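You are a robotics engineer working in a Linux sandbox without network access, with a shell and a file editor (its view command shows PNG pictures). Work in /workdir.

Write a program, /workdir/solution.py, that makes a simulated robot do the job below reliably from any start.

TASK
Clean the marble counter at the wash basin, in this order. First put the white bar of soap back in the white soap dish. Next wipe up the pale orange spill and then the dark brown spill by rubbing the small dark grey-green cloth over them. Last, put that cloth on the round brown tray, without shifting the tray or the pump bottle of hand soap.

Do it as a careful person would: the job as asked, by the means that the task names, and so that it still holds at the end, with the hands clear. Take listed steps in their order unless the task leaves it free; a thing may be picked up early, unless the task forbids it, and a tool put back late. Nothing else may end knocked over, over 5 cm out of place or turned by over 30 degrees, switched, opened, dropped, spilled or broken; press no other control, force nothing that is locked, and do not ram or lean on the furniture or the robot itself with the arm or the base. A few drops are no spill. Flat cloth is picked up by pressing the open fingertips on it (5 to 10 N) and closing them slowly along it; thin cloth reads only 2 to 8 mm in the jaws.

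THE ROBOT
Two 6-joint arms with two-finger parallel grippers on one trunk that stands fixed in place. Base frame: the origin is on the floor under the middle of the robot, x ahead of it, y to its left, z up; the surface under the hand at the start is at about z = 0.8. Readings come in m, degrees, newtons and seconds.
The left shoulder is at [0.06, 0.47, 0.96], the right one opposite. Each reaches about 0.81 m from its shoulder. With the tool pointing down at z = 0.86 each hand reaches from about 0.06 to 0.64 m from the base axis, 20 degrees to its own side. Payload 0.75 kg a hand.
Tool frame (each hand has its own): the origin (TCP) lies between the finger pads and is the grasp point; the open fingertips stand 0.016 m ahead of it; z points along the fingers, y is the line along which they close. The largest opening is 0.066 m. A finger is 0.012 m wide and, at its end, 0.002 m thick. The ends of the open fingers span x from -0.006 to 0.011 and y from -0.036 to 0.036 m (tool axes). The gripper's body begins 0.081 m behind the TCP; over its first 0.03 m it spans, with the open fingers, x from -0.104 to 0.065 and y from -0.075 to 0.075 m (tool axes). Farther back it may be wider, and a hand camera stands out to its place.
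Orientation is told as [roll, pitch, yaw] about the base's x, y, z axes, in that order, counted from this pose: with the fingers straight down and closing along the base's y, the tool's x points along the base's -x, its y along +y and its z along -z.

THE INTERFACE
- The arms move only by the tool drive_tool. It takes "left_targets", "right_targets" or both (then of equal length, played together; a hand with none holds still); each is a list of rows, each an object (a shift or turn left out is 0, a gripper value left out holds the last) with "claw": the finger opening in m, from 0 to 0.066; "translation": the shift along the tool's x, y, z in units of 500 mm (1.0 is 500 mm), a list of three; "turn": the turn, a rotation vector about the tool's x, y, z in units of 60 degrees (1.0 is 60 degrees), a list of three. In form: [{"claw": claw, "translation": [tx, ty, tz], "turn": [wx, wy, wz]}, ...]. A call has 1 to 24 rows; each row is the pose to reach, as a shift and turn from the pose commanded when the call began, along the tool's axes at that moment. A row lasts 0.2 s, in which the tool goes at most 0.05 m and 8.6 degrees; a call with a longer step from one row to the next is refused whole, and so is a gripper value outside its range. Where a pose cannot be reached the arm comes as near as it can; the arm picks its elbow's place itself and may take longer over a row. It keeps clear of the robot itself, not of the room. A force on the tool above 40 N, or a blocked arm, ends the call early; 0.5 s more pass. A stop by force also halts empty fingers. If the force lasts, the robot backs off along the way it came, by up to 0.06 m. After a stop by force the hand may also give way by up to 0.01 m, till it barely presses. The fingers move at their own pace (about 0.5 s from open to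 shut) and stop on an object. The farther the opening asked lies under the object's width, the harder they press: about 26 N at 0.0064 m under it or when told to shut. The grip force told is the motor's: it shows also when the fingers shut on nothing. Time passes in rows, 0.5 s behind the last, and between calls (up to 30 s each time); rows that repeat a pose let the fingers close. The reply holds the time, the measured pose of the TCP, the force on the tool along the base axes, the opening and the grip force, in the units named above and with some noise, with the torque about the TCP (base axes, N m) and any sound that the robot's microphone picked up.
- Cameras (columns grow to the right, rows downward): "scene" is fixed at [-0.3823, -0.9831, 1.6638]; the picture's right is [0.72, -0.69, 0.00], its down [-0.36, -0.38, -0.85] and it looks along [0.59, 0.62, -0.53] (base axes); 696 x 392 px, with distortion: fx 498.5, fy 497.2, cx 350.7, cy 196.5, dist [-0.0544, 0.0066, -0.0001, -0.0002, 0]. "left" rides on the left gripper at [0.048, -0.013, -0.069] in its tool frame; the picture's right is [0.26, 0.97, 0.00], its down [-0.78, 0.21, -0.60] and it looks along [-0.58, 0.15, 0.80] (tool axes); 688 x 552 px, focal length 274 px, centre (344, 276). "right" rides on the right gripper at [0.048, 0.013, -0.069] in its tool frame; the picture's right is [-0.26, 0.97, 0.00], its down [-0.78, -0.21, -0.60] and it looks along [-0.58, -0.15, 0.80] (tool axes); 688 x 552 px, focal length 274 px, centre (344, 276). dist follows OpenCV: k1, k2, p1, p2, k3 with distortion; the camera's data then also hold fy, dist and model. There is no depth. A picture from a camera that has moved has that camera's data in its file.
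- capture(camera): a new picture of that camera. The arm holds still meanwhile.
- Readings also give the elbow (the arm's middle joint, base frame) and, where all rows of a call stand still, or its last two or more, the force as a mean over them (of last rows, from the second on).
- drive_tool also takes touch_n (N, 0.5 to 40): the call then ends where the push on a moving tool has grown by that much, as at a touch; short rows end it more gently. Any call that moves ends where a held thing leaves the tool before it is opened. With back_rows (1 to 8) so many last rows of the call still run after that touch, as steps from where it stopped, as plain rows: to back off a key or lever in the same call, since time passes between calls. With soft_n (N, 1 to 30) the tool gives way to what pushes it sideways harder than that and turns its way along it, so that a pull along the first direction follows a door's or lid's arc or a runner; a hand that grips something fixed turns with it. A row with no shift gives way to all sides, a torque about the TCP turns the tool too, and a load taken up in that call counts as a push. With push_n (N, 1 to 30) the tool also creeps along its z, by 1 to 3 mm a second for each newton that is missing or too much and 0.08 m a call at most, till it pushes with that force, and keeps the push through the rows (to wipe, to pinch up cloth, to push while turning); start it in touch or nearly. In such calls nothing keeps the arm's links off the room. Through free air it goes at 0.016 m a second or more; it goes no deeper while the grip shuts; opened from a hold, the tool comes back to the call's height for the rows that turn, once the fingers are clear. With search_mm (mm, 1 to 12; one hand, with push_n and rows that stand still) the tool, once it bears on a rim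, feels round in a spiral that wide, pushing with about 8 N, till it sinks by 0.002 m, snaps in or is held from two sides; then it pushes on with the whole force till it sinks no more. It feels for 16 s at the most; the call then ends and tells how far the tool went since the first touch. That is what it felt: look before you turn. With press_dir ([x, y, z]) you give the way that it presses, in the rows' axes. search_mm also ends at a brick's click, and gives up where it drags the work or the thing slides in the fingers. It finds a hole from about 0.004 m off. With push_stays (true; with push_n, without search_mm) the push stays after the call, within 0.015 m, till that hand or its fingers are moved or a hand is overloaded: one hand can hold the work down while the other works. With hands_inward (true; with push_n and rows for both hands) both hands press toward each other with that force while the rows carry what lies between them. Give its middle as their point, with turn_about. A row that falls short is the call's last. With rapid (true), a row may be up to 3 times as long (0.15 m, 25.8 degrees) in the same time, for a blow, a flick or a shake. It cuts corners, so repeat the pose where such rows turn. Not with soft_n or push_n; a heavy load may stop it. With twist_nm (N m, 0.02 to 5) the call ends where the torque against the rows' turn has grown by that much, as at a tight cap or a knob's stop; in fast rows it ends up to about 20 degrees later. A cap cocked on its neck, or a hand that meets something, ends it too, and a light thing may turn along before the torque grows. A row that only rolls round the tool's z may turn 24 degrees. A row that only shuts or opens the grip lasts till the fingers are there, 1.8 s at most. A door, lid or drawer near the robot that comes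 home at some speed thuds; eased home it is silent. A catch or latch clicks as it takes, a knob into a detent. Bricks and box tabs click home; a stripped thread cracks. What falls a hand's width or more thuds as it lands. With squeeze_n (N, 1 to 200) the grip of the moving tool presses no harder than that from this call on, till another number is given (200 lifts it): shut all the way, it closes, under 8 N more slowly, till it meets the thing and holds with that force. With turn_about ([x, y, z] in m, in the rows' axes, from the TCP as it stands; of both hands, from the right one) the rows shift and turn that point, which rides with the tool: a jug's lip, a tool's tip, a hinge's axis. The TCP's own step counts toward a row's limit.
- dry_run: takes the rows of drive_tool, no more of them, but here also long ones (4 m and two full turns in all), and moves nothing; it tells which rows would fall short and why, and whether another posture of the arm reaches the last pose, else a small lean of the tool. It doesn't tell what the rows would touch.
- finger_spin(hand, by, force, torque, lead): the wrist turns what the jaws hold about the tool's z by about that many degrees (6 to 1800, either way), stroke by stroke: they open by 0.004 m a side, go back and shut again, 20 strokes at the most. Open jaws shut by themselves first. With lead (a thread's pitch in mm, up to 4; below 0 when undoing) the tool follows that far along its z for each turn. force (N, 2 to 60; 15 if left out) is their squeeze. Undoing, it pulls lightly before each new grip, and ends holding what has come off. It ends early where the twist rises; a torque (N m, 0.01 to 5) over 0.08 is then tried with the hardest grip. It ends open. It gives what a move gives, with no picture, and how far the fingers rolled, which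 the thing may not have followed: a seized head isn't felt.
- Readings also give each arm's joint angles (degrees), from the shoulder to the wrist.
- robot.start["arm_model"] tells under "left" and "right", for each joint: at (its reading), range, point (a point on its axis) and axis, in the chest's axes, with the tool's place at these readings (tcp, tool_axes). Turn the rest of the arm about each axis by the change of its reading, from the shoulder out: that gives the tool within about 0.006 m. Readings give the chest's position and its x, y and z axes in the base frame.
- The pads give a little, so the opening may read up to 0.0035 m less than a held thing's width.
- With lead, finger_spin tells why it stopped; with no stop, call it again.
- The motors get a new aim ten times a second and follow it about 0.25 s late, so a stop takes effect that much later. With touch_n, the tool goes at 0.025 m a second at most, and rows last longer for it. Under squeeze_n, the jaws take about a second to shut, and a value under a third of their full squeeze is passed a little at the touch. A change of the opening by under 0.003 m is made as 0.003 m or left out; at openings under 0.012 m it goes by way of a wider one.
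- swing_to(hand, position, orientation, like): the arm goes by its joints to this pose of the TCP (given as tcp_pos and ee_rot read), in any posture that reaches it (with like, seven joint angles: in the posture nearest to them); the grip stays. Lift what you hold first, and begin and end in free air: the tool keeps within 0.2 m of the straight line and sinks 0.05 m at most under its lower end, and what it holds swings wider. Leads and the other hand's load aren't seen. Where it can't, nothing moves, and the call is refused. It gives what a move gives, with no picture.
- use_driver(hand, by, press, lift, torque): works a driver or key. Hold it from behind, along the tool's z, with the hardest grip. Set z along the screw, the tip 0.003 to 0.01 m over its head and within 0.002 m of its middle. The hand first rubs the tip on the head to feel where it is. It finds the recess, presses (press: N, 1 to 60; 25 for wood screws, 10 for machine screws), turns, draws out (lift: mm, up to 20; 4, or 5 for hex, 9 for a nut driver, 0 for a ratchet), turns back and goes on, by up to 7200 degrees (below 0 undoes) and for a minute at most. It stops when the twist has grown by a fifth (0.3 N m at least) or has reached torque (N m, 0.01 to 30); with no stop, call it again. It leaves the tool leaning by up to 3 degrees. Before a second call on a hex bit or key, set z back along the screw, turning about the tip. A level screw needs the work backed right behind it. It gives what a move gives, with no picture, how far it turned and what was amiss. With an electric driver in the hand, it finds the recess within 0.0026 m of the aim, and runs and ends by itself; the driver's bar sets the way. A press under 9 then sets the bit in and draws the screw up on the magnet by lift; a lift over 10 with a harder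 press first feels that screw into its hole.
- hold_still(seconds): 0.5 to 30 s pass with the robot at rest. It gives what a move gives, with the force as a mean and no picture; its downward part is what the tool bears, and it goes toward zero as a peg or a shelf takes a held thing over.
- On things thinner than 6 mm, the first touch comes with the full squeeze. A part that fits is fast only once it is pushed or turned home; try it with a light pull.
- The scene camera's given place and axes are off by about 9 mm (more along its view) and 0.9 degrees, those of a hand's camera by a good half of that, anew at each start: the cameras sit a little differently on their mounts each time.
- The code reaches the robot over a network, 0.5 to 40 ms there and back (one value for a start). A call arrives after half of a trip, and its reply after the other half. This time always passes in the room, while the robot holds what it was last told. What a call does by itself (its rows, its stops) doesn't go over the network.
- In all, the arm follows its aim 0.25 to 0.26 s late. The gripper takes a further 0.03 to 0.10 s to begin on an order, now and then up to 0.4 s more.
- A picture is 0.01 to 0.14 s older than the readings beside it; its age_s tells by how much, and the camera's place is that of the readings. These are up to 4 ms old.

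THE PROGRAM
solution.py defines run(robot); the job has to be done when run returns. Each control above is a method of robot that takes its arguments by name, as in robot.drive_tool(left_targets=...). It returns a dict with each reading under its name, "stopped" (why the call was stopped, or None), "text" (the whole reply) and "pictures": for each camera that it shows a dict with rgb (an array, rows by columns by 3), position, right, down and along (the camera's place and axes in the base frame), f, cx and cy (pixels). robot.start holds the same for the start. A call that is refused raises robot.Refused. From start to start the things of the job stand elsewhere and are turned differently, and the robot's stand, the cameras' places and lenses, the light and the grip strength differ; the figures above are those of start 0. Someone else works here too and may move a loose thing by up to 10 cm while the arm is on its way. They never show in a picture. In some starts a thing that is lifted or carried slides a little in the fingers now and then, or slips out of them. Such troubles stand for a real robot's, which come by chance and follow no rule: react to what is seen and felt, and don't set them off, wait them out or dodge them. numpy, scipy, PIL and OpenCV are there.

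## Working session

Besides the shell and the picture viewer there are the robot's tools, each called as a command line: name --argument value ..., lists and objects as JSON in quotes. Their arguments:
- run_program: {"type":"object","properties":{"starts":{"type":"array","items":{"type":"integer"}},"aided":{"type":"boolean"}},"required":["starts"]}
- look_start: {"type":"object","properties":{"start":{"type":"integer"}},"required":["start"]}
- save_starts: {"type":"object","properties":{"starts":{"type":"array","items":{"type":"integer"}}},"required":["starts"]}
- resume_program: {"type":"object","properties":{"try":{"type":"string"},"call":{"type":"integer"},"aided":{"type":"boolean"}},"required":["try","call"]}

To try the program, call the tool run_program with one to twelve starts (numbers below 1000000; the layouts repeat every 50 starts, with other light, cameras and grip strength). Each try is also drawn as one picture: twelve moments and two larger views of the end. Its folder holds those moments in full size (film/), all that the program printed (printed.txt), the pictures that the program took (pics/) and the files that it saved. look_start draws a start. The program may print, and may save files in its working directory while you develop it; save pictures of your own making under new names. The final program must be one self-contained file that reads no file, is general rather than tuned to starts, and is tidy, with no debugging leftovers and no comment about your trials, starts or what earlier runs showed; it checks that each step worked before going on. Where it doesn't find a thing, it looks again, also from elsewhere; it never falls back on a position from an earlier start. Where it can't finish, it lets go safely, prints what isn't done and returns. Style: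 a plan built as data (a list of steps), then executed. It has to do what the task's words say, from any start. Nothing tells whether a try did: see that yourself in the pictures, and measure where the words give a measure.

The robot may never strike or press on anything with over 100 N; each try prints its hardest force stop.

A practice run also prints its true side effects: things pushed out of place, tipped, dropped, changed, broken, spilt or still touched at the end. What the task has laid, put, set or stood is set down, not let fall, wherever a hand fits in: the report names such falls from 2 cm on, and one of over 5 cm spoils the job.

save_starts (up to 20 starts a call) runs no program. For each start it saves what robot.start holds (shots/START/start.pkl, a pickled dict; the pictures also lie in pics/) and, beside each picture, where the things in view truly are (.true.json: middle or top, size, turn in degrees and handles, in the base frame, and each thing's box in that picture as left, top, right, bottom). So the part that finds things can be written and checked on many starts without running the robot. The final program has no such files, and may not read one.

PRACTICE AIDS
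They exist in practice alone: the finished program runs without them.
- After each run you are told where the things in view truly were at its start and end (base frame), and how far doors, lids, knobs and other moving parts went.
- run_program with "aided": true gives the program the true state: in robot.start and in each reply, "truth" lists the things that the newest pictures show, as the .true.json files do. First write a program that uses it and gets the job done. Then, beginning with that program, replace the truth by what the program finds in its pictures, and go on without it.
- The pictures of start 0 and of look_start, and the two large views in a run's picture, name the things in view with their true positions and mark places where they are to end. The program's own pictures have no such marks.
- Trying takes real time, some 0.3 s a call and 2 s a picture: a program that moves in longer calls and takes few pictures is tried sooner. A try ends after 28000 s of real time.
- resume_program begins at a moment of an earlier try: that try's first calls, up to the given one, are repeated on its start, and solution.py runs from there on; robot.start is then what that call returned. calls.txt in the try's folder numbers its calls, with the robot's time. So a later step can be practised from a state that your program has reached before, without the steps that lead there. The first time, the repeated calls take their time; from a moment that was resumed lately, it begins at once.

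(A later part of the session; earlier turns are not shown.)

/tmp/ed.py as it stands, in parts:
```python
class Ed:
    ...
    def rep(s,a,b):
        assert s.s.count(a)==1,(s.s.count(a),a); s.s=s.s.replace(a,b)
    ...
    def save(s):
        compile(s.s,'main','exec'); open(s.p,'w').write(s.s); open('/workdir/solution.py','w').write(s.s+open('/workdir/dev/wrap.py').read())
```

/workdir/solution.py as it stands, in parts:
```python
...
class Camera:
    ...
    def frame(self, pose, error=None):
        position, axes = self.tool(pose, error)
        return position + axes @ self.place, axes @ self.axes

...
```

```bash
cd /workdir; sed -n 800,1200p dev/main.py; cat dev/wrap.py; cat dev/ed.py; cat dev/o.sh
```

```text
    def find_spills(self):
        def both(picture):
            spills = {name: find_spill(picture, name) for name in (ORANGE, BROWN)}
            return spills if all(spills.values()) else None

        arm = self.left
        spills = arm.search("pair of spills", both)
        middle = (spills[ORANGE].at + spills[BROWN].at) / 2
        arm.travel(arm.pose_at(at_height(middle - 0.02 * np.r_[heading(arm.bearing(middle)), 0], COUNTER + 0.17)))
        self.spills = both(arm.look()) or spills
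        self.dirty = {name: spill.cells for name, spill in self.spills.items()}
        arm.retire()

    def spills_are_known(self):
        return len(self.spills) == 2

    def find_tray(self):
        """Find the tray, and from over it the pump bottle. Returns the picture that shows both."""
        arm = self.right
        tray, self.tray = self.tray or arm.search("tray", partial(find_solid, solid=TRAY)), None
        for distance, roll in ((0.12, 0), (0.04, 20), (0.16, -20)):
            arm.travel(arm.view_of(tray.at, distance) + [0, 0, 0.06, 0, 0, roll])
            picture = arm.look()
            seen, bottle = find_solid(picture, TRAY), find_bottle(picture)
            if seen and bottle and norm(seen.at[:2] - bottle.at[:2]) < 0.3:
                self.tray, self.bottle = seen, bottle
                return picture
        raise Setback("the tray with the pump bottle isn't where it was seen")

    def tray_is_known(self):
        return self.tray is not None

    # The soap

    def yaw_for(self, thing):
        """The yaw along a thing's length that suits the wrist and keeps the hand off the bottle."""
        arm = self.right
        bearing = arm.bearing(thing.at)
        nearest = nearest_turn(thing.yaw, np.clip(arm.aim[5], bearing - 40, bearing + 40))
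        for yaw in (nearest, nearest - 180 * np.sign(nearest - bearing)):
            if abs(yaw - bearing) < MOST_ROLL and room_for_hand(arm.pose_at(thing.at, yaw), self.bottle) > 0.015:
                return yaw
        raise Setback("there is no room for the hand beside the pump bottle")

    def pose_over(self, thing, back, above=0.0):
        return self.right.pose_at(thing.at + above * UP, self.yaw_for(thing), back=back)

    def locate_soap(self, picture):
        """The soap on the counter, or else on the dish."""
        soap = find_solid(picture, SOAP)
        if soap or not self.dish or norm(self.dish.at[:2] - picture.pose[:2]) > 0.2:
            return soap
        return soap_on_dish(picture, self.dish)

    def inspect_dish(self):
        """Take a close look at the dish, with the hand empty and turned as it will be over it."""
        arm, find_dish = self.right, partial(find_solid, solid=DISH)
        arm.withdraw()
        dish, self.dish = self.dish or arm.search("soap dish", find_dish), None
        self.dish = arm.close_in("soap dish", find_dish, dish, self.pose_over, (0.17, 0.11, 0.06))

    def pick_soap(self):
        arm, grasp = self.right, partial(self.pose_over, above=HANG["soap"] - SOAP.height)
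        arm.withdraw()
        self.soap = arm.search("soap", self.locate_soap, self.soap)
        self.soap = arm.close_in("soap", self.locate_soap, self.soap, grasp, (0.15, 0.08, 0.04))
        arm.move(arm.aim_for(shifted(grasp(self.soap, 0), 0.027 * UP)), step=0.01, rest=0)
        if arm.lower(grasp(self.soap, 0)) > 0.012:
            raise Setback("the fingers don't get down beside the soap")
        arm.grip(0)
        if not 0.048 < arm.width < 0.063:
            raise Setback("the fingers have missed the soap")
        arm.load = "soap"

    def sight_dish(self):
        """With the soap in the hand, make sure of the dish from the side that is nearer to the
        shoulder. Returns the soap's middle in the tool's axes."""
        arm = self.right
        for height, *sights in DISH_SIGHTS:
            yaw = self.yaw_for(self.dish)
            places = self.dish.at[:2] + sights @ np.array([heading(yaw), heading(yaw - 90)])
            poses = [arm.pose_at(at_height(place, height), yaw) for place in places]
            poses = [pose for pose in poses if room_for_hand(pose, self.bottle) > 0.03]
            if poses:
                arm.carry(min(poses, key=lambda pose: norm(pose[:2] - arm.shoulder[:2])))
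                picture = arm.look()
                middle, hull = held_soap(picture)
                picture.hide(hull)
                dish = find_solid(picture, DISH, self.dish)
                if dish:
                    if norm(dish.at - self.dish.at) > 0.015 or abs(nearest_turn(dish.yaw - self.dish.yaw, 0)) > 10:
                        self.dish = dish
                    return middle
        self.dish = None
        arm.carry(np.r_[self.soap.at[:2], CARRY, 0, 0, arm.aim[5]])
        raise Setback("the soap dish isn't where it was seen")

    def put_soap_in_dish(self):
        arm = self.right
        if not self.dish:
            self.inspect_dish()
        if not arm.load:
            self.pick_soap()
        arm.rise(CARRY)
        middle = self.sight_dish()
        pose = self.pose_over(self.dish, 0, DISH_FLOOR - DISH.height + HANG["soap"])
        pose = shifted(pose, -axes_of(pose)[:, :2] @ middle[:2])
        arm.carry(arm.camera.reading(np.r_[pose[:2], CARRY, pose[3:]]))
        arm.move(arm.aim_for(shifted(pose, 0.035 * UP)), step=0.015, rest=0)
        arm.move(arm.aim_for(shifted(pose, 0.02 * UP)), step=0.01, rest=0)
        arm.lower(pose, beyond=0.008)
        arm.release(arm.width + 0.009)
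        arm.rise(CARRY + 0.03)
        arm.release()

    def soap_is_in_dish(self):
        arm = self.right
        for distance in (0.12, 0.2):
            arm.travel(arm.aim_for(self.pose_over(self.dish, distance)))
            picture = arm.look()
            dish = find_solid(picture, DISH, self.dish)
            soap = dish and soap_on_dish(picture, dish)
            if soap and norm(soap.at[:2] - dish.at[:2]) < 0.016 and abs(nearest_turn(soap.yaw - dish.yaw, 0)) < 20:
                return True
        self.soap, self.dish = self.dish, dish or self.dish
        return False

    # The cloth and the spills

    def pinch_pose(self, arm, cloth, back):
        """A pose some way back from the cloth, leaning away from the shoulder. At the tray it leans
        away from the bottle instead, so that the fingers close along the rim, not across it."""
        if norm(cloth.at[:2] - self.tray.at[:2]) > TRAY_RADIUS + 0.06:
            return arm.pose_at(cloth.at, lean=arm.lean_for(cloth.at, 25), back=TIP + back)
        bearing = arm.bearing(cloth.at)
        toward = nearest_turn(angle_of(self.bottle.at - cloth.at), bearing, 360)
        for yaw in (toward, toward - 180 * np.sign(toward - bearing)):
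            yaw = np.clip(yaw, bearing - MOST_ROLL, bearing + MOST_ROLL)
            pose = np.r_[cloth.at, 22 * heading(nearest_turn(yaw, toward) - 90), yaw]
            if room_for_hand(shifted(pose, -TIP * axes_of(pose)[:, 2]), self.bottle) > 0.012:
                return shifted(pose, -(TIP + back) * axes_of(pose)[:, 2])
        raise Setback("there is no room for the hand beside the pump bottle")

    def pick_cloth(self, arm):
        pose_for = partial(self.pinch_pose, arm)
        arm.withdraw()
        self.cloth = arm.search("cloth", find_cloth, self.cloth)
        self.cloth = arm.close_in("cloth", find_cloth, self.cloth, pose_for, (0.17, 0.10))
        arm.move(arm.aim_for(shifted(pose_for(self.cloth, 0), 0.035 * UP)), step=0.02, rest=0)
        arm.lower(pose_for(self.cloth, 0))
        if cloth_share(arm.look(), self.cloth.at) < 0.6:
            raise Setback("the cloth isn't under the fingers")
        arm.play([arm.aim] * 12, push_n=PINCH_FORCE)
        arm.play([arm.aim] * 16, np.r_[np.linspace(0.06, 0, 13), 0, 0, 0], push_n=PINCH_FORCE)
        if arm.width < 0.0015:
            raise Setback("the fingers have missed the cloth")
        arm.load = "cloth"

    def carry_cloth(self, arm, pose):
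        """Take the cloth to a pose, noting where to look for it should it slip out."""
        try:
            arm.rise(CARRY)
            arm.carry(pose)
        finally:
            self.cloth = Seen(arm.pose[:3])

    def watch_spills(self):
        """Bring the right camera to where it sees both spills, and note how it sees them."""
        arm = self.right
        middle = (self.spills[ORANGE].at + self.spills[BROWN].at) / 2
        for distance in (0.28, 0.32, 0.25):
            arm.travel(arm.view_of(middle, distance))
            picture = arm.look()
            self.watched = {name: find_spill(picture, name) for name in self.spills}
            if self.spills_are_watched():
                return

    def spills_are_watched(self):
        return all(self.watched.get(name) for name in self.spills)

    def wipe(self, name):
        """Rub the cloth to and fro over a spill, in lanes that run across the line between the two."""
        arm = self.left
        yaw = angle_of(self.spills[BROWN].at - self.spills[ORANGE].at)
        yaw = nearest_turn(yaw, arm.bearing(self.spills[name].at))
        axes = np.array([heading(yaw), heading(yaw + 90)])
        dirty = self.dirty[name] @ axes.T
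        low, high = dirty.min(0), dirty.max(0)
        lanes = np.linspace(low[0], high[0], int(np.ceil((high[0] - low[0]) / LANE)) + 1)
        path = [at_height(np.array([lane, end]) @ axes, COUNTER + 0.032)
                for lane in (*lanes, *lanes[::-1]) * WIPE_ROUNDS for end in (high[1] + 0.02, low[1] - 0.02)]
        turned = arm.pose_at(max(path, key=lambda point: norm(point - arm.shoulder)), yaw)[3:]
        start = np.r_[path[0], turned]

        if not arm.load:
            self.pick_cloth(arm)
        self.carry_cloth(arm, np.r_[start[:2], CARRY, turned])
        arm.move(arm.aim_for(shifted(start, 0.02 * UP)), step=0.02, rest=0)
        arm.lower(start)
        arm.play([arm.aim] * 4, push_n=WIPE_FORCE)
        arm.move(*[np.r_[point[:2], arm.aim[2:]] for point in path[1:]], step=0.025, push_n=WIPE_FORCE)
        self.carry_cloth(arm, np.r_[self.spills[name].at[:2] + 0.11 * axes[1], CARRY, turned])

    def is_wiped(self, name):
        others = [spill for other, spill in self.watched.items() if other != name]
        left_over = stains(self.right.look(), self.watched[name], others)
        if left_over is None:
            return False
        if len(left_over):
            self.dirty[name] = left_over + (self.spills[name].at - self.watched[name].at)[:2]
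        return not len(left_over)

    # The tray

    def lay_cloth(self, arm, pose):
        self.carry_cloth(arm, arm.camera.reading(np.r_[pose[:2], CARRY, pose[3:]]))
        arm.move(arm.aim_for(shifted(pose, 0.025 * UP)), step=0.015, rest=0)
        arm.lower(pose)
        arm.release()
        arm.move(shifted(arm.aim, 0.03 * UP - 0.08 * axes_of(arm.aim)[:, 2]), step=0.02, rest=0)
        arm.retire()

    def pass_cloth(self):
        """The left hand doesn't safely reach past the pump bottle, so it leaves the cloth on the
        wiped counter for the right one."""
        arm = self.left
        if not arm.load:
            self.pick_cloth(arm)
        self.lay_cloth(arm, arm.pose_at(self.spills[ORANGE].at + HANG["cloth"] * UP))

    def cloth_is_passed(self):
        self.cloth = find_cloth(self.right.look()) or self.right.search("cloth", find_cloth, self.cloth)
        return self.right.lean_for(self.cloth.at) < 45

    def place_on_tray(self):
        """The pose in which the right hand lays the cloth across the tray from the bottle, leaning
        away from it and turning its narrow side to it, and the pose from which it goes there."""
        toward = angle_of(self.bottle.at - self.tray.at)
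        turned = np.r_[22 * heading(toward - 90), nearest_turn(toward + 90, self.right.aim[5])]
        place = self.tray.at[:2] - OFF_MIDDLE * heading(toward) + CLOTH_TRAIL * heading(turned[2])
        pose = np.r_[place, COUNTER + TRAY_FLOOR + HANG["cloth"], turned]
        if room_for_hand(pose, self.bottle) < 0.015:
            raise Setback("there is no room for the hand beside the pump bottle")
        return pose, np.r_[pose[:2] - 0.06 * heading(toward), CARRY, turned]

    def put_cloth_on_tray(self):
        arm = self.right
        if not arm.load:
            arm.withdraw()
            self.find_tray()
            self.pick_cloth(arm)
        pose, approach = self.place_on_tray()
        self.carry_cloth(arm, approach)
        self.lay_cloth(arm, pose)

    def cloth_is_on_tray(self):
        cloth = find_cloth(self.find_tray())
        if not cloth:
            return False
        self.cloth = cloth
        inside = norm(cloth.cells - self.tray.at[:2], axis=1) < TRAY_RADIUS
        return norm(cloth.at[:2] - self.tray.at[:2]) < 0.08 and inside.mean() > 0.95

    # The end

    def park(self):
        """Set down what a hand still holds, and take both hands back."""
        for arm in (self.left, self.right):
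            arm.retire()


Step = namedtuple("Step", "task do check attempts")

PLAN = [
    Step("raise the hands", Job.raise_hands, Job.hands_are_clear, 2),
    Step("find the spills", Job.find_spills, Job.spills_are_known, 2),
    Step("find the tray and the pump bottle", Job.find_tray, Job.tray_is_known, 2),
    Step("put the soap in the soap dish", Job.put_soap_in_dish, Job.soap_is_in_dish, 8),
    Step("get the spills into the right camera's view", Job.watch_spills, Job.spills_are_watched, 2),
    Step("wipe up the pale orange spill", partial(Job.wipe, name=ORANGE), partial(Job.is_wiped, name=ORANGE), 6),
    Step("wipe up the dark brown spill", partial(Job.wipe, name=BROWN), partial(Job.is_wiped, name=BROWN), 6),
    Step("pass the cloth to the right hand", Job.pass_cloth, Job.cloth_is_passed, 5),
    Step("put the cloth on the tray", Job.put_cloth_on_tray, Job.cloth_is_on_tray, 6),
]
PARK = Step("draw the hands back", Job.park, Job.hands_are_clear, 3)


def carry_out(job, step):
    """Try a step until its check passes."""
    for _ in range(step.attempts):
        try:
            step.do(job)
            if step.check(job):
                return True
            print(f"{step.task}: not achieved yet")
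        except (Setback, job.robot.Refused) as trouble:
            print(f"{step.task}: {trouble}")
    return False


def run(robot):
    job = Job(robot)
    to_do = list(PLAN)
    while to_do and carry_out(job, to_do[0]):
        to_do.pop(0)
    if not carry_out(job, PARK):
        to_do.append(PARK)
    print("Not done: " + "; ".join(step.task for step in to_do) if to_do else "The job is done.")


import pickle as _pickle, time as _time, os as _os, glob as _glob
_OUT = open('out.txt', 'w')
def say(*a): _print(*a, file=_OUT, flush=True)
np.set_printoptions(precision=4, suppress=True, linewidth=220)
class _Proxy:
    def __init__(s, r):
        s._r = r; s.start = r.start; s.Refused = r.Refused; s.old = []
        if 'RESUME' in globals():
            s.old = _pickle.load(open(_glob.glob(f'/workdir/runs/{RESUME[0]}*/log.pkl')[0], 'rb'))[:RESUME[1] + 1]
            for n, k, o in s.old:
                for c in o.get('pictures', {}).values(): c['rgb'] = cv2.imdecode(c['rgb'], 1)
            s.start = s.old[0][2]
        s.log = [('start', {}, s.start)]
    def __getattr__(s, name):
        def f(**kw):
            n = len(s.log)
            if n < len(s.old):
                assert s.old[n][0] == name, (n, name, s.old[n][0]); o = s.old[n][2]
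            else:
                try: o = getattr(s._r, name)(**kw)
                except s.Refused as e: say('  REFUSED', name, e); raise
            s.log.append((name, kw, o))
            if name == 'capture': say(f'  #{n} capture', kw['camera'])
            elif 'left_tcp_pos' in o:
                h = kw.get('hand') or ('left' if 'left_targets' in kw else 'right')
                opt = {k: v for k, v in kw.items() if k.endswith('_n')}
                extra = [l for l in o['text'].split('\n') if 'sound' in l or 'short' in l or 'heard' in l]
                say(f'  #{n} t{o["time"]}', name[:5], h[0], len(kw.get(h + '_targets', [])), opt or '', o[h + '_tcp_pos'], o[h + '_ee_rot'], 'F', o[h + '_contact_force'], 'w', o[h + '_grip_width'], o['stopped'] or '', *extra)
            return o
        return f
def _trace(name):
    g = globals()[name]
    def f(picture, *a, **k):
        t = _time.process_time(); r = g(picture, *a, **k)
        x = (list(a) + list(k.values()) + [0])[0]; tag = x.name if hasattr(x, 'name') else (x if isinstance(x, str) else '')
        if isinstance(r, Seen): say('     ', name, tag, r.at, round(float(r.yaw), 1), '' if r.cells is None else len(r.cells), 'err', np.r_[picture.camera.error[:5], picture.camera.error[5] * 1e3].round(1), 'mount', ((picture.camera.place - picture.camera.given_place) * 1e3).round(1), 'cpu %.1f' % (_time.process_time() - t))
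        elif isinstance(r, tuple): say('     ', name, *[np.round(x, 4) if np.size(x) < 8 else np.shape(x) for x in r])
        elif r is not None or name not in ('find_bottle',): say('     ', name, tag, r if r is None or np.size(r) < 8 else np.shape(r))
        return r
    globals()[name] = f
for _n in ('find_solid', 'find_bottle', 'find_spill', 'find_cloth', 'held_soap', 'soap_on_dish', 'stains', 'cloth_share'):
    if _n in globals(): _trace(_n)
_print = print
def print(*a, **k):
    _print(*a, **k); say('>>>', *a)
_run = run
def run(robot):
    p = _Proxy(robot)
    try: _run(p)
    finally:
        for n, k, o in p.log:
            for c in o.get('pictures', {}).values(): c['rgb'] = cv2.imencode('.png', c['rgb'])[1]
        _pickle.dump(p.log, open('log.pkl', 'wb'))
class Ed:
    def __init__(s,p='/workdir/dev/main.py'): s.p=p; s.s=open(p).read()
    def rep(s,a,b):
        assert s.s.count(a)==1,(s.s.count(a),a); s.s=s.s.replace(a,b)
    def between(s,a,b,new):
        assert s.s.count(a)==1,(s.s.count(a),a); i=s.s.index(a); j=s.s.index(b,i+1); s.s=s.s[:i]+new+s.s[j:]
    def save(s):
        compile(s.s,'main','exec'); open(s.p,'w').write(s.s); open('/workdir/solution.py','w').write(s.s+open('/workdir/dev/wrap.py').read())
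#!/bin/sh
# usage: o.sh RUN from to   -- compact log
awk -v a=$2 -v b=$3 '/^  #/{n=substr($1,2)+0} n>=a&&n<=b' /workdir/runs/$1*/out.txt | grep -v 'capture\|find_bottle' | sed -e 's/ mount.*//' -e 's/stopped in row.*changed by as much.*/TOUCH/' -e 's/  */ /g' -e 's/, / /g' -e "s/'//g" | cut -c1-190
```

```bash
cd /workdir/dev; cat > /tmp/e1.py <<'EOF'
from ed import Ed
e=Ed()
e.rep('''The right hand puts the soap in its dish. The left hand pinches up the cloth, rubs out the orange
and then the brown spill, and lays the cloth on the tray, while the right hand's camera checks
the work. Everything is found in the hand cameras' pictures, by its colour against the marble and
by its size. Lengths are in metres, angles in degrees, places in the base frame.
''','''The right hand puts the soap in its dish. The left hand pinches up the cloth and rubs out the
orange and then the brown spill, while the right hand's camera checks the work. It then leaves the
cloth to the right hand, which lays it on the tray. Everything is found in the hand cameras'
pictures, by its colour against the marble and by its size. Lengths are in metres, angles in
degrees, places in the base frame.
''')
e.save()
EOF
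PYTHONPATH=/workdir/dev ./py /tmp/e1.py; grep -n RESUME wrap.py | head -3; tail -c 300 ../solution.py
```

```text
10:        if 'RESUME' in globals():
11:            s.old = _pickle.load(open(_glob.glob(f'/workdir/runs/{RESUME[0]}*/log.pkl')[0], 'rb'))[:RESUME[1] + 1]
**k):
    _print(*a, **k); say('>>>', *a)
_run = run
def run(robot):
    p = _Proxy(robot)
    try: _run(p)
    finally:
        for n, k, o in p.log:
            for c in o.get('pictures', {}).values(): c['rgb'] = cv2.imencode('.png', c['rgb'])[1]
        _pickle.dump(p.log, open('log.pkl', 'wb'))
```

run_program --starts '[2,4,5,8,9,12,14,16,17,18,69,50]'

```text
start 2: the program ran to its end; ended at 260 s after 151 calls; force stops 0; side effects: none; picture: runs/014_start2/film.png
truly, at the start (base frame, m): bar of soap middle [0.257, -0.472, 0.815], turned -113.0 degrees; soap dish top [0.526, -0.501, 0.81], turned -130.0 degrees; cleaning cloth middle [0.695, 0.461, 0.81], its own corners [[0.642, 0.516, 0.818], [0.648, 0.525, 0.822], [0.726, 0.519, 0.803], [0.723, 0.514, 0.801]], 18% lying open; round tray top [0.38, -0.22, 0.804], turned -90.0 degrees; soap pump middle [0.419, -0.193, 0.98], slid to -0.0 (shut 0.0, open 0.012); pump collar middle [0.42, -0.195, 0.883], turned -90.0 degrees; hand soap bottle middle [0.42, -0.195, 0.871], turned -90.0 degrees; round tray middle [0.38, -0.22, 0.812], turned -90.0 degrees; soap dish middle [0.526, -0.501, 0.812], turned -130.0 degrees; sponge middle [0.67, -0.33, 0.816]
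truly, at the end (base frame, m): bar of soap middle [0.525, -0.503, 0.824], turned -129.0 degrees; soap dish top [0.526, -0.501, 0.81], turned -130.0 degrees; cleaning cloth middle [0.318, -0.247, 0.824], its own corners [[0.27, -0.198, 0.805], [0.27, -0.189, 0.818], [0.331, -0.232, 0.811], [0.322, -0.217, 0.805]], 15% lying open; round tray top [0.38, -0.22, 0.804], turned -90.0 degrees; soap pump middle [0.419, -0.193, 0.98], slid to -0.0 (shut 0.0, open 0.012); hand soap bottle middle [0.42, -0.195, 0.871], turned -90.0 degrees; soap dish middle [0.526, -0.501, 0.812], turned -130.0 degrees; round tray middle [0.38, -0.22, 0.812], turned -90.0 degrees; sponge middle [0.67, -0.33, 0.816]; left towel ring middle [0.404, 0.444, 0.657], turned to 0.0 degrees (shut 0.0, open 90.0); toothbrush middle [0.69, -0.52, 0.808], turned -82.0 degrees
truly, parts that move: soap pump slides from 0 (shut) to 12 (open) mm: -0 at the start, -0 to -0 on the way, -0 at the end; left towel ring turns from 0 (shut) to 90 (open) degrees: 0 at the start, 0 to 0 on the way, 0 at the end; tap temperature swivel turns from -40 (shut) to 40 (open) degrees: 14 at the start, 14 to 14 on the way, 14 at the end; tap lever turns from 0 (shut) to 25 (open) degrees: -0 at the start, -0 to -0 on the way, -0 at the end; pop-up waste slides from 0 (shut) to 11 (open) mm: -0 at the start, -0 to -0 on the way, -0 at the end
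put the soap in the soap dish: the soap has left the right hand
The job is done.

start 4: the program ran to its end; ended at 250 s after 144 calls; force stops 0; side effects: none; picture: runs/014_start4/film.png
truly, at the start (base frame, m): bar of soap middle [0.428, -0.496, 0.815], turned -159.0 degrees; soap dish top [0.593, -0.461, 0.81], turned -90.0 degrees; cleaning cloth middle [0.745, 0.461, 0.81], its own corners [[0.692, 0.516, 0.818], [0.698, 0.525, 0.822], [0.776, 0.519, 0.803], [0.773, 0.514, 0.801]], 18% lying open; round tray top [0.43, -0.22, 0.804], turned -90.0 degrees; soap pump middle [0.469, -0.193, 0.98], slid to -0.0 (shut 0.0, open 0.012); pump collar middle [0.47, -0.195, 0.883], turned -90.0 degrees; hand soap bottle middle [0.47, -0.195, 0.871], turned -90.0 degrees; round tray middle [0.43, -0.22, 0.812], turned -90.0 degrees
truly, at the end (base frame, m): bar of soap middle [0.587, -0.467, 0.824], turned -90.0 degrees; soap dish top [0.592, -0.461, 0.81], turned -90.0 degrees; cleaning cloth middle [0.371, -0.27, 0.824], its own corners [[0.325, -0.227, 0.837], [0.333, -0.216, 0.83], [0.388, -0.231, 0.805], [0.372, -0.231, 0.806]], 14% lying open; round tray top [0.43, -0.22, 0.804], turned -90.0 degrees; soap pump middle [0.469, -0.193, 0.98], slid to -0.0 (shut 0.0, open 0.012); pump collar middle [0.47, -0.195, 0.883], turned -90.0 degrees; hand soap bottle middle [0.47, -0.195, 0.871], turned -90.0 degrees; round tray middle [0.43, -0.22, 0.812], turned -90.0 degrees; soap dish middle [0.592, -0.461, 0.812], turned -90.0 degrees; left towel ring middle [0.454, 0.444, 0.657], turned to 0.0 degrees (shut 0.0, open 90.0)
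truly, parts that move: soap pump slides from 0 (shut) to 12 (open) mm: -0 at the start, -0 to -0 on the way, -0 at the end; left towel ring turns from 0 (shut) to 90 (open) degrees: 0 at the start, 0 to 0 on the way, 0 at the end; top drawer unit drawer slides from 0 (shut) to 333 (open) mm: 0 at the start, 0 to 0 on the way, 0 at the end; right towel ring turns from 0 (shut) to 90 (open) degrees: 0 at the start, 0 to 0 on the way, 0 at the end; tap lever turns from 0 (shut) to 25 (open) degrees: -0 at the start, -0 to -0 on the way, -0 at the end; tap temperature swivel turns from -40 (shut) to 40 (open) degrees: 14 at the start, 14 to 14 on the way, 14 at the end; pop-up waste slides from 0 (shut) to 11 (open) mm: -0 at the start, -0 to -0 on the way, -0 at the end
The job is done.

start 5: the program ran to its end; ended at 321 s after 186 calls; force stops 0; side effects: none; picture: runs/014_start5/film.png
truly, at the start (base frame, m): bar of soap middle [0.337, -0.558, 0.815], turned 30.0 degrees; soap dish top [0.657, -0.472, 0.81], turned -94.0 degrees; cleaning cloth middle [0.744, 0.461, 0.81], its own corners [[0.692, 0.517, 0.818], [0.698, 0.525, 0.822], [0.776, 0.52, 0.803], [0.773, 0.514, 0.801]], 18% lying open; round tray top [0.43, -0.22, 0.804], turned -90.0 degrees; soap pump middle [0.469, -0.193, 0.98], slid to -0.0 (shut 0.0, open 0.012); pump collar middle [0.47, -0.195, 0.883], turned -90.0 degrees; hand soap bottle middle [0.47, -0.195, 0.871], turned -90.0 degrees; round tray middle [0.43, -0.22, 0.812], turned -90.0 degrees; soap dish middle [0.657, -0.472, 0.812], turned -94.0 degrees; sponge middle [0.72, -0.33, 0.816]; toothbrush middle [0.74, -0.52, 0.808], turned -82.0 degrees
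truly, at the end (base frame, m): bar of soap middle [0.666, -0.461, 0.824], turned 88.0 degrees; soap dish top [0.662, -0.47, 0.81], turned -96.0 degrees; cleaning cloth middle [0.378, -0.291, 0.829], its own corners [[0.335, -0.243, 0.831], [0.345, -0.233, 0.823], [0.386, -0.268, 0.805], [0.357, -0.263, 0.805]], 13% lying open; soap pump middle [0.469, -0.193, 0.98], slid to -0.0 (shut 0.0, open 0.012); hand soap bottle middle [0.47, -0.195, 0.871], turned -90.0 degrees; round tray middle [0.43, -0.22, 0.812], turned -90.0 degrees; soap dish middle [0.662, -0.47, 0.812], turned -96.0 degrees; left towel ring middle [0.454, 0.444, 0.657], turned to 0.0 degrees (shut 0.0, open 90.0)
truly, parts that move: soap pump slides from 0 (shut) to 12 (open) mm: -0 at the start, -0 to -0 on the way, -0 at the end; left towel ring turns from 0 (shut) to 90 (open) degrees: 0 at the start, 0 to 0 on the way, 0 at the end; second drawer unit drawer slides from 0 (shut) to 333 (open) mm: 0 at the start, 0 to 0 on the way, 0 at the end; right towel ring turns from 0 (shut) to 90 (open) degrees: 0 at the start, 0 to 0 on the way, 0 at the end; top drawer unit drawer slides from 0 (shut) to 333 (open) mm: 0 at the start, 0 to 0 on the way, 0 at the end; tap lever turns from 0 (shut) to 25 (open) degrees: -0 at the start, -0 to -0 on the way, -0 at the end; pop-up waste slides from 0 (shut) to 11 (open) mm: -0 at the start, -0 to -0 on the way, -0 at the end
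put the soap in the soap dish: the soap isn't where it was seen
put the soap in the soap dish: the soap dish isn't where it was seen
The job is done.

start 8: the program ran to its end; ended at 243 s after 144 calls; force stops 0; side effects: none; picture: runs/014_start8/film.png
truly, at the start (base frame, m): bar of soap middle [0.36, -0.5, 0.815], turned -166.0 degrees; soap dish top [0.539, -0.539, 0.81], turned 42.0 degrees; cleaning cloth middle [0.695, 0.461, 0.81], its own corners [[0.642, 0.516, 0.818], [0.648, 0.525, 0.822], [0.726, 0.519, 0.803], [0.723, 0.514, 0.801]], 18% lying open; round tray top [0.38, -0.22, 0.804], turned -90.0 degrees; soap pump middle [0.419, -0.193, 0.98], slid to -0.0 (shut 0.0, open 0.012); pump collar middle [0.42, -0.195, 0.883], turned -90.0 degrees; hand soap bottle middle [0.42, -0.195, 0.871], turned -90.0 degrees; round tray middle [0.38, -0.22, 0.812], turned -90.0 degrees; sponge middle [0.67, -0.33, 0.816]; soap dish middle [0.539, -0.539, 0.812], turned 42.0 degrees
truly, at the end (base frame, m): bar of soap middle [0.537, -0.538, 0.824], turned -140.0 degrees; soap dish top [0.539, -0.539, 0.81], turned 42.0 degrees; cleaning cloth middle [0.327, -0.252, 0.825], its own corners [[0.282, -0.201, 0.81], [0.287, -0.19, 0.818], [0.335, -0.22, 0.805], [0.339, -0.23, 0.805]], 14% lying open; round tray top [0.38, -0.22, 0.804], turned -90.0 degrees; soap pump middle [0.419, -0.193, 0.98], slid to -0.0 (shut 0.0, open 0.012); pump collar middle [0.42, -0.195, 0.883], turned -90.0 degrees; hand soap bottle middle [0.42, -0.195, 0.871], turned -90.0 degrees; round tray middle [0.38, -0.22, 0.812], turned -90.0 degrees; soap dish middle [0.539, -0.539, 0.812], turned 42.0 degrees; sponge middle [0.67, -0.33, 0.816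]; left towel ring middle [0.404, 0.444, 0.657], turned to 0.0 degrees (shut 0.0, open 90.0); toothbrush middle [0.69, -0.52, 0.808], turned -82.0 degrees
truly, parts that move: soap pump slides from 0 (shut) to 12 (open) mm: -0 at the start, -0 to -0 on the way, -0 at the end; left towel ring turns from 0 (shut) to 90 (open) degrees: 0 at the start, 0 to 0 on the way, 0 at the end; right towel ring turns from 0 (shut) to 90 (open) degrees: 0 at the start, 0 to 0 on the way, 0 at the end; tap lever turns from 0 (shut) to 25 (open) degrees: -0 at the start, -0 to -0 on the way, -0 at the end; tap temperature swivel turns from -40 (shut) to 40 (open) degrees: 14 at the start, 14 to 14 on the way, 14 at the end; pop-up waste slides from 0 (shut) to 11 (open) mm: -0 at the start, -0 to -0 on the way, -0 at the end
The job is done.

start 9: the program ran to its end; ended at 247 s after 144 calls; force stops 0; side effects: none; picture: runs/014_start9/film.png
truly, at the start (base frame, m): bar of soap middle [0.297, -0.562, 0.815], turned 39.0 degrees; soap dish top [0.511, -0.519, 0.81], turned -142.0 degrees; cleaning cloth middle [0.695, 0.411, 0.81], its own corners [[0.642, 0.466, 0.818], [0.648, 0.475, 0.822], [0.726, 0.469, 0.803], [0.723, 0.464, 0.801]], 18% lying open; round tray top [0.38, -0.27, 0.804], turned -90.0 degrees; soap pump middle [0.419, -0.243, 0.98], slid to -0.0 (shut 0.0, open 0.012); pump collar middle [0.42, -0.245, 0.883], turned -90.0 degrees; hand soap bottle middle [0.42, -0.245, 0.871], turned -90.0 degrees; round tray middle [0.38, -0.27, 0.812], turned -90.0 degrees; soap dish middle [0.511, -0.519, 0.812], turned -142.0 degrees; sponge middle [0.67, -0.38, 0.816]
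truly, at the end (base frame, m): bar of soap middle [0.507, -0.518, 0.824], turned 39.0 degrees; soap dish top [0.511, -0.519, 0.81], turned -142.0 degrees; cleaning cloth middle [0.321, -0.289, 0.824], its own corners [[0.27, -0.246, 0.812], [0.271, -0.235, 0.828], [0.353, -0.26, 0.805], [0.348, -0.261, 0.805]], 14% lying open; round tray top [0.38, -0.27, 0.804], turned -90.0 degrees; soap pump middle [0.419, -0.243, 0.98], slid to -0.0 (shut 0.0, open 0.012); hand soap bottle middle [0.42, -0.245, 0.871], turned -90.0 degrees; round tray middle [0.38, -0.27, 0.812], turned -90.0 degrees; soap dish middle [0.511, -0.519, 0.812], turned -142.0 degrees; sponge middle [0.67, -0.38, 0.816]; left towel ring middle [0.404, 0.394, 0.657], turned to 0.0 degrees (shut 0.0, open 90.0)
truly, parts that move: soap pump slides from 0 (shut) to 12 (open) mm: -0 at the start, -0 to -0 on the way, -0 at the end; left towel ring turns from 0 (shut) to 90 (open) degrees: 0 at the start, 0 to 0 on the way, 0 at the end; right towel ring turns from 0 (shut) to 90 (open) degrees: 0 at the start, 0 to 0 on the way, 0 at the end; tap temperature swivel turns from -40 (shut) to 40 (open) degrees: 14 at the start, 14 to 14 on the way, 14 at the end; tap lever turns from 0 (shut) to 25 (open) degrees: -0 at the start, -0 to -0 on the way, -0 at the end; pop-up waste slides from 0 (shut) to 11 (open) mm: -0 at the start, -0 to -0 on the way, -0 at the end
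The job is done.

start 12: the program ran to its end; ended at 258 s after 151 calls; force stops 0; side effects: none; picture: runs/014_start12/film.png
truly, at the start (base frame, m): bar of soap middle [0.331, -0.479, 0.815], turned 172.0 degrees; soap dish top [0.513, -0.593, 0.81], turned -169.0 degrees; cleaning cloth middle [0.695, 0.411, 0.81], its own corners [[0.642, 0.466, 0.818], [0.648, 0.475, 0.822], [0.726, 0.469, 0.803], [0.723, 0.464, 0.801]], 18% lying open; round tray top [0.38, -0.27, 0.804], turned -90.0 degrees; soap pump middle [0.419, -0.243, 0.98], slid to -0.0 (shut 0.0, open 0.012); pump collar middle [0.42, -0.245, 0.883], turned -90.0 degrees; hand soap bottle middle [0.42, -0.245, 0.871], turned -90.0 degrees; round tray middle [0.38, -0.27, 0.812], turned -90.0 degrees; soap dish middle [0.513, -0.593, 0.812], turned -169.0 degrees; sponge middle [0.67, -0.38, 0.816]; toothbrush middle [0.69, -0.57, 0.808], turned -82.0 degrees; top drawer unit drawer middle [0.382, -0.513, 0.657], slid to 0.0 (shut 0.0, open 0.333); nail brush middle [0.8, -0.39, 0.817], turned -75.0 degrees; plastic cup middle [0.79, -0.55, 0.85], turned -90.0 degrees
truly, at the end (base frame, m): bar of soap middle [0.513, -0.595, 0.824], turned -169.0 degrees; soap dish top [0.513, -0.593, 0.81], turned -169.0 degrees; cleaning cloth middle [0.322, -0.3, 0.825], its own corners [[0.268, -0.257, 0.82], [0.266, -0.249, 0.829], [0.348, -0.259, 0.805], [0.337, -0.264, 0.805]], 14% lying open; round tray top [0.38, -0.27, 0.804], turned -90.0 degrees; pump collar middle [0.42, -0.245, 0.883], turned -90.0 degrees; hand soap bottle middle [0.42, -0.245, 0.871], turned -90.0 degrees; round tray middle [0.38, -0.27, 0.812], turned -90.0 degrees; soap dish middle [0.513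, -0.593, 0.812], turned -169.0 degrees; sponge middle [0.67, -0.38, 0.816]; left towel ring middle [0.404, 0.394, 0.657], turned to 0.0 degrees (shut 0.0, open 90.0); top drawer unit drawer middle [0.382, -0.513, 0.657], slid to 0.0 (shut 0.0, open 0.333)
truly, parts that move: soap pump slides from 0 (shut) to 12 (open) mm: -0 at the start, -0 to -0 on the way, -0 at the end; top drawer unit drawer slides from 0 (shut) to 333 (open) mm: 0 at the start, 0 to 0 on the way, 0 at the end; left towel ring turns from 0 (shut) to 90 (open) degrees: 0 at the start, 0 to 0 on the way, 0 at the end; second drawer unit drawer slides from 0 (shut) to 333 (open) mm: 0 at the start, 0 to 0 on the way, 0 at the end; tap lever turns from 0 (shut) to 25 (open) degrees: -0 at the start, -0 to -0 on the way, -0 at the end; tap temperature swivel turns from -40 (shut) to 40 (open) degrees: 14 at the start, 14 to 14 on the way, 14 at the end; pop-up waste slides from 0 (shut) to 11 (open) mm: -0 at the start, -0 to -0 on the way, -0 at the end
put the soap in the soap dish: the soap has left the right hand
The job is done.

start 14: the program ran to its end; ended at 245 s after 139 calls; force stops 0; side effects: none; picture: runs/014_start14/film.png
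truly, at the start (base frame, m): bar of soap middle [0.316, -0.479, 0.815], turned 34.0 degrees; soap dish top [0.535, -0.517, 0.81], turned -71.0 degrees; cleaning cloth middle [0.694, 0.461, 0.81], its own corners [[0.642, 0.517, 0.818], [0.648, 0.525, 0.822], [0.726, 0.52, 0.803], [0.723, 0.514, 0.801]], 18% lying open; round tray top [0.38, -0.22, 0.804], turned -90.0 degrees; soap pump middle [0.419, -0.193, 0.98], slid to -0.0 (shut 0.0, open 0.012); pump collar middle [0.42, -0.195, 0.883], turned -90.0 degrees; hand soap bottle middle [0.42, -0.195, 0.871], turned -90.0 degrees; round tray middle [0.38, -0.22, 0.812], turned -90.0 degrees; sponge middle [0.67, -0.33, 0.816]; soap dish middle [0.535, -0.517, 0.812], turned -71.0 degrees; top drawer unit drawer middle [0.382, -0.462, 0.657], slid to 0.0 (shut 0.0, open 0.333)
truly, at the end (base frame, m): bar of soap middle [0.533, -0.519, 0.824], turned 109.0 degrees; soap dish top [0.535, -0.517, 0.81], turned -71.0 degrees; cleaning cloth middle [0.326, -0.237, 0.826], its own corners [[0.278, -0.199, 0.812], [0.277, -0.19, 0.823], [0.35, -0.198, 0.805], [0.344, -0.203, 0.805]], 14% lying open; soap pump middle [0.419, -0.193, 0.98], slid to -0.0 (shut 0.0, open 0.012); pump collar middle [0.42, -0.195, 0.883], turned -90.0 degrees; hand soap bottle middle [0.42, -0.195, 0.871], turned -90.0 degrees; round tray middle [0.38, -0.22, 0.812], turned -90.0 degrees; soap dish middle [0.535, -0.517, 0.812], turned -71.0 degrees; sponge middle [0.67, -0.33, 0.816]; left towel ring middle [0.404, 0.444, 0.657], turned to 0.0 degrees (shut 0.0, open 90.0); top drawer unit drawer middle [0.382, -0.462, 0.657], slid to 0.0 (shut 0.0, open 0.333); toothbrush middle [0.69, -0.52, 0.808], turned -82.0 degrees
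truly, parts that move: soap pump slides from 0 (shut) to 12 (open) mm: -0 at the start, -0 to -0 on the way, -0 at the end; top drawer unit drawer slides from 0 (shut) to 333 (open) mm: 0 at the start, 0 to 0 on the way, 0 at the end; left towel ring turns from 0 (shut) to 90 (open) degrees: 0 at the start, 0 to 0 on the way, 0 at the end; second drawer unit drawer slides from 0 (shut) to 333 (open) mm: 0 at the start, 0 to 0 on the way, 0 at the end; tap temperature swivel turns from -40 (shut) to 40 (open) degrees: 14 at the start, 14 to 14 on the way, 14 at the end; tap lever turns from 0 (shut) to 25 (open) degrees: -0 at the start, -0 to -0 on the way, -0 at the end; pop-up waste slides from 0 (shut) to 11 (open) mm: -0 at the start, -0 to -0 on the way, -0 at the end
The job is done.

start 16: the program ran to its end; ended at 244 s after 138 calls; force stops 0; side effects: none; picture: runs/014_start16/film.png
truly, at the start (base frame, m): bar of soap middle [0.362, -0.584, 0.815], turned -4.0 degrees; soap dish top [0.55, -0.467, 0.81], turned -173.0 degrees; cleaning cloth middle [0.695, 0.461, 0.81], its own corners [[0.642, 0.516, 0.818], [0.648, 0.525, 0.822], [0.726, 0.519, 0.803], [0.723, 0.514, 0.801]], 18% lying open; round tray top [0.38, -0.22, 0.804], turned -90.0 degrees; soap pump middle [0.419, -0.193, 0.98], slid to -0.0 (shut 0.0, open 0.012); pump collar middle [0.42, -0.195, 0.883], turned -90.0 degrees; hand soap bottle middle [0.42, -0.195, 0.871], turned -90.0 degrees; round tray middle [0.38, -0.22, 0.812], turned -90.0 degrees; soap dish middle [0.55, -0.467, 0.812], turned -173.0 degrees; sponge middle [0.67, -0.33, 0.816]
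truly, at the end (base frame, m): bar of soap middle [0.551, -0.467, 0.824], turned 7.0 degrees; soap dish top [0.55, -0.467, 0.81], turned -173.0 degrees; cleaning cloth middle [0.327, -0.261, 0.823], its own corners [[0.283, -0.205, 0.83], [0.292, -0.19, 0.841], [0.331, -0.235, 0.805], [0.313, -0.254, 0.805]], 14% lying open; round tray top [0.38, -0.22, 0.804], turned -90.0 degrees; soap pump middle [0.419, -0.193, 0.98], slid to -0.0 (shut 0.0, open 0.012); pump collar middle [0.42, -0.195, 0.883], turned -90.0 degrees; hand soap bottle middle [0.42, -0.195, 0.871], turned -90.0 degrees; soap dish middle [0.55, -0.467, 0.812], turned -173.0 degrees; round tray middle [0.38, -0.22, 0.812], turned -90.0 degrees; left towel ring middle [0.404, 0.444, 0.657], turned to 0.0 degrees (shut 0.0, open 90.0); sponge middle [0.67, -0.33, 0.816]; toothbrush middle [0.69, -0.52, 0.808], turned -82.0 degrees
truly, parts that move: soap pump slides from 0 (shut) to 12 (open) mm: -0 at the start, -0 to -0 on the way, -0 at the end; left towel ring turns from 0 (shut) to 90 (open) degrees: 0 at the start, 0 to 0 on the way, 0 at the end; right towel ring turns from 0 (shut) to 90 (open) degrees: 0 at the start, 0 to 0 on the way, 0 at the end; tap temperature swivel turns from -40 (shut) to 40 (open) degrees: 14 at the start, 14 to 14 on the way, 14 at the end; tap lever turns from 0 (shut) to 25 (open) degrees: -0 at the start, -0 to -0 on the way, -0 at the end; pop-up waste slides from 0 (shut) to 11 (open) mm: -0 at the start, -0 to -0 on the way, -0 at the end
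The job is done.

start 17: the program ran to its end; ended at 252 s after 145 calls; force stops 0; side effects: none; picture: runs/014_start17/film.png
truly, at the start (base frame, m): bar of soap middle [0.366, -0.488, 0.815], turned 76.0 degrees; soap dish top [0.55, -0.54, 0.81], turned 108.0 degrees; cleaning cloth middle [0.694, 0.461, 0.81], its own corners [[0.642, 0.517, 0.818], [0.648, 0.525, 0.822], [0.726, 0.52, 0.803], [0.723, 0.514, 0.801]], 18% lying open; round tray top [0.38, -0.22, 0.804], turned -90.0 degrees; soap pump middle [0.419, -0.193, 0.98], slid to -0.0 (shut 0.0, open 0.012); pump collar middle [0.42, -0.195, 0.883], turned -90.0 degrees; hand soap bottle middle [0.42, -0.195, 0.871], turned -90.0 degrees; round tray middle [0.38, -0.22, 0.812], turned -90.0 degrees; sponge middle [0.67, -0.33, 0.816]; soap dish middle [0.55, -0.54, 0.812], turned 108.0 degrees
truly, at the end (base frame, m): bar of soap middle [0.549, -0.546, 0.824], turned 110.0 degrees; soap dish top [0.55, -0.54, 0.81], turned 108.0 degrees; cleaning cloth middle [0.326, -0.258, 0.824], its own corners [[0.269, -0.223, 0.829], [0.273, -0.206, 0.833], [0.321, -0.221, 0.805], [0.322, -0.225, 0.805]], 14% lying open; round tray top [0.38, -0.22, 0.804], turned -90.0 degrees; hand soap bottle middle [0.42, -0.195, 0.871], turned -90.0 degrees; round tray middle [0.38, -0.22, 0.812], turned -90.0 degrees; soap dish middle [0.55, -0.54, 0.812], turned 108.0 degrees; sponge middle [0.67, -0.33, 0.816]; left towel ring middle [0.404, 0.444, 0.657], turned to 0.0 degrees (shut 0.0, open 90.0); toothbrush middle [0.69, -0.52, 0.808], turned -82.0 degrees
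truly, parts that move: soap pump slides from 0 (shut) to 12 (open) mm: -0 at the start, -0 to -0 on the way, -0 at the end; left towel ring turns from 0 (shut) to 90 (open) degrees: 0 at the start, 0 to 0 on the way, 0 at the end; tap lever turns from 0 (shut) to 25 (open) degrees: -0 at the start, -0 to -0 on the way, -0 at the end; pop-up waste slides from 0 (shut) to 11 (open) mm: -0 at the start, -0 to -0 on the way, -0 at the end
The job is done.

start 18: the program ran to its end; ended at 334 s after 242 calls; force stops 0; side effects: none; picture: runs/014_start18/film.png
truly, at the start (base frame, m): bar of soap middle [0.433, -0.497, 0.815], turned -177.0 degrees; soap dish top [0.599, -0.559, 0.81], turned 77.0 degrees; cleaning cloth middle [0.695, 0.461, 0.81], its own corners [[0.642, 0.516, 0.818], [0.648, 0.525, 0.822], [0.726, 0.519, 0.803], [0.723, 0.514, 0.801]], 18% lying open; round tray top [0.38, -0.22, 0.804], turned -90.0 degrees; soap pump middle [0.419, -0.193, 0.98], slid to -0.0 (shut 0.0, open 0.012); pump collar middle [0.42, -0.195, 0.883], turned -90.0 degrees; hand soap bottle middle [0.42, -0.195, 0.871], turned -90.0 degrees; round tray middle [0.38, -0.22, 0.812], turned -90.0 degrees; sponge middle [0.67, -0.33, 0.816]; soap dish middle [0.599, -0.559, 0.812], turned 77.0 degrees; toothbrush middle [0.69, -0.52, 0.808], turned -82.0 degrees; plastic cup middle [0.79, -0.5, 0.85], turned -90.0 degrees; nail brush middle [0.8, -0.34, 0.817], turned -75.0 degrees
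truly, at the end (base frame, m): bar of soap middle [0.443, -0.493, 0.815], turned -103.0 degrees; soap dish top [0.599, -0.559, 0.81], turned 77.0 degrees; cleaning cloth middle [0.695, 0.461, 0.81], its own corners [[0.642, 0.516, 0.818], [0.648, 0.525, 0.822], [0.726, 0.519, 0.803], [0.723, 0.514, 0.801]], 18% lying open; round tray top [0.38, -0.22, 0.804], turned -90.0 degrees; soap pump middle [0.419, -0.193, 0.98], slid to -0.0 (shut 0.0, open 0.012); pump collar middle [0.42, -0.195, 0.883], turned -90.0 degrees; hand soap bottle middle [0.42, -0.195, 0.871], turned -90.0 degrees; round tray middle [0.38, -0.22, 0.812], turned -90.0 degrees; soap dish middle [0.599, -0.559, 0.812], turned 77.0 degrees; sponge middle [0.67, -0.33, 0.816]; left towel ring middle [0.404, 0.444, 0.657], turned to 0.0 degrees (shut 0.0, open 90.0); toothbrush middle [0.69, -0.52, 0.808], turned -82.0 degrees
truly, parts that move: soap pump slides from 0 (shut) to 12 (open) mm: -0 at the start, -0 to -0 on the way, -0 at the end; left towel ring turns from 0 (shut) to 90 (open) degrees: 0 at the start, 0 to 0 on the way, 0 at the end
put the soap in the soap dish: the soap has left the right hand
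put the soap in the soap dish: the soap dish isn't where it was seen
put the soap in the soap dish: the soap dish isn't where it was seen
put the soap in the soap dish: the soap dish isn't where it was seen
put the soap in the soap dish: the soap dish isn't where it was seen
put the soap in the soap dish: the soap dish isn't where it was seen
put the soap in the soap dish: the soap dish isn't where it was seen
put the soap in the soap dish: the soap dish isn't where it was seen
Not done: put the soap in the soap dish; get the spills into the right camera's view; wipe up the pale orange spill; wipe up the dark brown spill; pass the cloth to the right hand; put the cloth on the tray

start 69: the program ran to its end; ended at 241 s after 142 calls; force stops 0; side effects: none; picture: runs/014_start69/film.png
truly, at the start (base frame, m): bar of soap middle [0.409, -0.621, 0.815], turned -129.0 degrees; soap dish top [0.573, -0.532, 0.81], turned -12.0 degrees; cleaning cloth middle [0.694, 0.411, 0.81], its own corners [[0.642, 0.467, 0.818], [0.648, 0.475, 0.822], [0.726, 0.47, 0.803], [0.723, 0.464, 0.801]], 18% lying open; round tray top [0.38, -0.27, 0.804], turned -90.0 degrees; soap pump middle [0.419, -0.243, 0.98], slid to -0.0 (shut 0.0, open 0.012); pump collar middle [0.42, -0.245, 0.883], turned -90.0 degrees; hand soap bottle middle [0.42, -0.245, 0.871], turned -90.0 degrees; round tray middle [0.38, -0.27, 0.812], turned -90.0 degrees; soap dish middle [0.573, -0.532, 0.812], turned -12.0 degrees; sponge middle [0.67, -0.38, 0.816]
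truly, at the end (base frame, m): bar of soap middle [0.573, -0.53, 0.824], turned 168.0 degrees; soap dish top [0.573, -0.532, 0.81], turned -12.0 degrees; cleaning cloth middle [0.314, -0.294, 0.827], its own corners [[0.288, -0.23, 0.839], [0.301, -0.219, 0.843], [0.317, -0.271, 0.805], [0.313, -0.277, 0.805]], 13% lying open; round tray top [0.38, -0.27, 0.804], turned -90.0 degrees; soap pump middle [0.419, -0.243, 0.98], slid to -0.0 (shut 0.0, open 0.012); hand soap bottle middle [0.42, -0.245, 0.871], turned -90.0 degrees; round tray middle [0.38, -0.27, 0.812], turned -90.0 degrees; soap dish middle [0.573, -0.532, 0.812], turned -12.0 degrees; sponge middle [0.67, -0.38, 0.816]; left towel ring middle [0.404, 0.394, 0.657], turned to 0.0 degrees (shut 0.0, open 90.0); top drawer unit drawer middle [0.382, -0.512, 0.657], slid to 0.0 (shut 0.0, open 0.333)
truly, parts that move: soap pump slides from 0 (shut) to 12 (open) mm: -0 at the start, -0 to -0 on the way, -0 at the end; left towel ring turns from 0 (shut) to 90 (open) degrees: 0 at the start, 0 to 0 on the way, 0 at the end; top drawer unit drawer slides from 0 (shut) to 333 (open) mm: 0 at the start, 0 to 0 on the way, 0 at the end; second drawer unit drawer slides from 0 (shut) to 333 (open) mm: 0 at the start, 0 to 0 on the way, 0 at the end; tap lever turns from 0 (shut) to 25 (open) degrees: -0 at the start, -0 to -0 on the way, -0 at the end; tap temperature swivel turns from -40 (shut) to 40 (open) degrees: 14 at the start, 14 to 14 on the way, 14 at the end; pop-up waste slides from 0 (shut) to 11 (open) mm: -0 at the start, -0 to -0 on the way, -0 at the end
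The job is done.

start 50: the program ran to its end; ended at 245 s after 141 calls; force stops 0; side effects: none; picture: runs/014_start50/film.png
truly, at the start (base frame, m): bar of soap middle [0.355, -0.57, 0.815], turned 46.0 degrees; soap dish top [0.556, -0.529, 0.81], turned -75.0 degrees; cleaning cloth middle [0.694, 0.461, 0.81], its own corners [[0.642, 0.517, 0.818], [0.648, 0.525, 0.822], [0.726, 0.52, 0.803], [0.723, 0.514, 0.801]], 18% lying open; round tray top [0.38, -0.22, 0.804], turned -90.0 degrees; soap pump middle [0.419, -0.193, 0.98], slid to -0.0 (shut 0.0, open 0.012); pump collar middle [0.42, -0.195, 0.883], turned -90.0 degrees; hand soap bottle middle [0.42, -0.195, 0.871], turned -90.0 degrees; round tray middle [0.38, -0.22, 0.812], turned -90.0 degrees; sponge middle [0.67, -0.33, 0.816]; soap dish middle [0.556, -0.529, 0.812], turned -75.0 degrees
truly, at the end (base frame, m): bar of soap middle [0.554, -0.533, 0.824], turned 106.0 degrees; soap dish top [0.556, -0.529, 0.81], turned -75.0 degrees; cleaning cloth middle [0.322, -0.259, 0.824], its own corners [[0.274, -0.207, 0.807], [0.273, -0.2, 0.817], [0.335, -0.241, 0.805], [0.341, -0.243, 0.805]], 13% lying open; round tray top [0.38, -0.22, 0.804], turned -90.0 degrees; soap pump middle [0.419, -0.193, 0.98], slid to -0.0 (shut 0.0, open 0.012); pump collar middle [0.42, -0.195, 0.883], turned -90.0 degrees; hand soap bottle middle [0.42, -0.195, 0.871], turned -90.0 degrees; round tray middle [0.38, -0.22, 0.812], turned -90.0 degrees; soap dish middle [0.556, -0.529, 0.812], turned -75.0 degrees; sponge middle [0.67, -0.33, 0.816]; left towel ring middle [0.404, 0.444, 0.657], turned to 0.0 degrees (shut 0.0, open 90.0); toothbrush middle [0.69, -0.52,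 0.808], turned -82.0 degrees
truly, parts that move: soap pump slides from 0 (shut) to 12 (open) mm: -0 at the start, -0 to -0 on the way, -0 at the end; left towel ring turns from 0 (shut) to 90 (open) degrees: 0 at the start, 0 to 0 on the way, 0 at the end; basin downlight switch turns from -5 (shut) to 5 (open) degrees: 5 at the start, 5 to 5 on the way, 5 at the end; right towel ring turns from 0 (shut) to 90 (open) degrees: 0 at the start, 0 to 0 on the way, 0 at the end; tap lever turns from 0 (shut) to 25 (open) degrees: -0 at the start, -0 to -0 on the way, -0 at the end; tap temperature swivel turns from -40 (shut) to 40 (open) degrees: 14 at the start, 14 to 14 on the way, 14 at the end; pop-up waste slides from 0 (shut) to 11 (open) mm: -0 at the start, -0 to -0 on the way, -0 at the end
The job is done.
```

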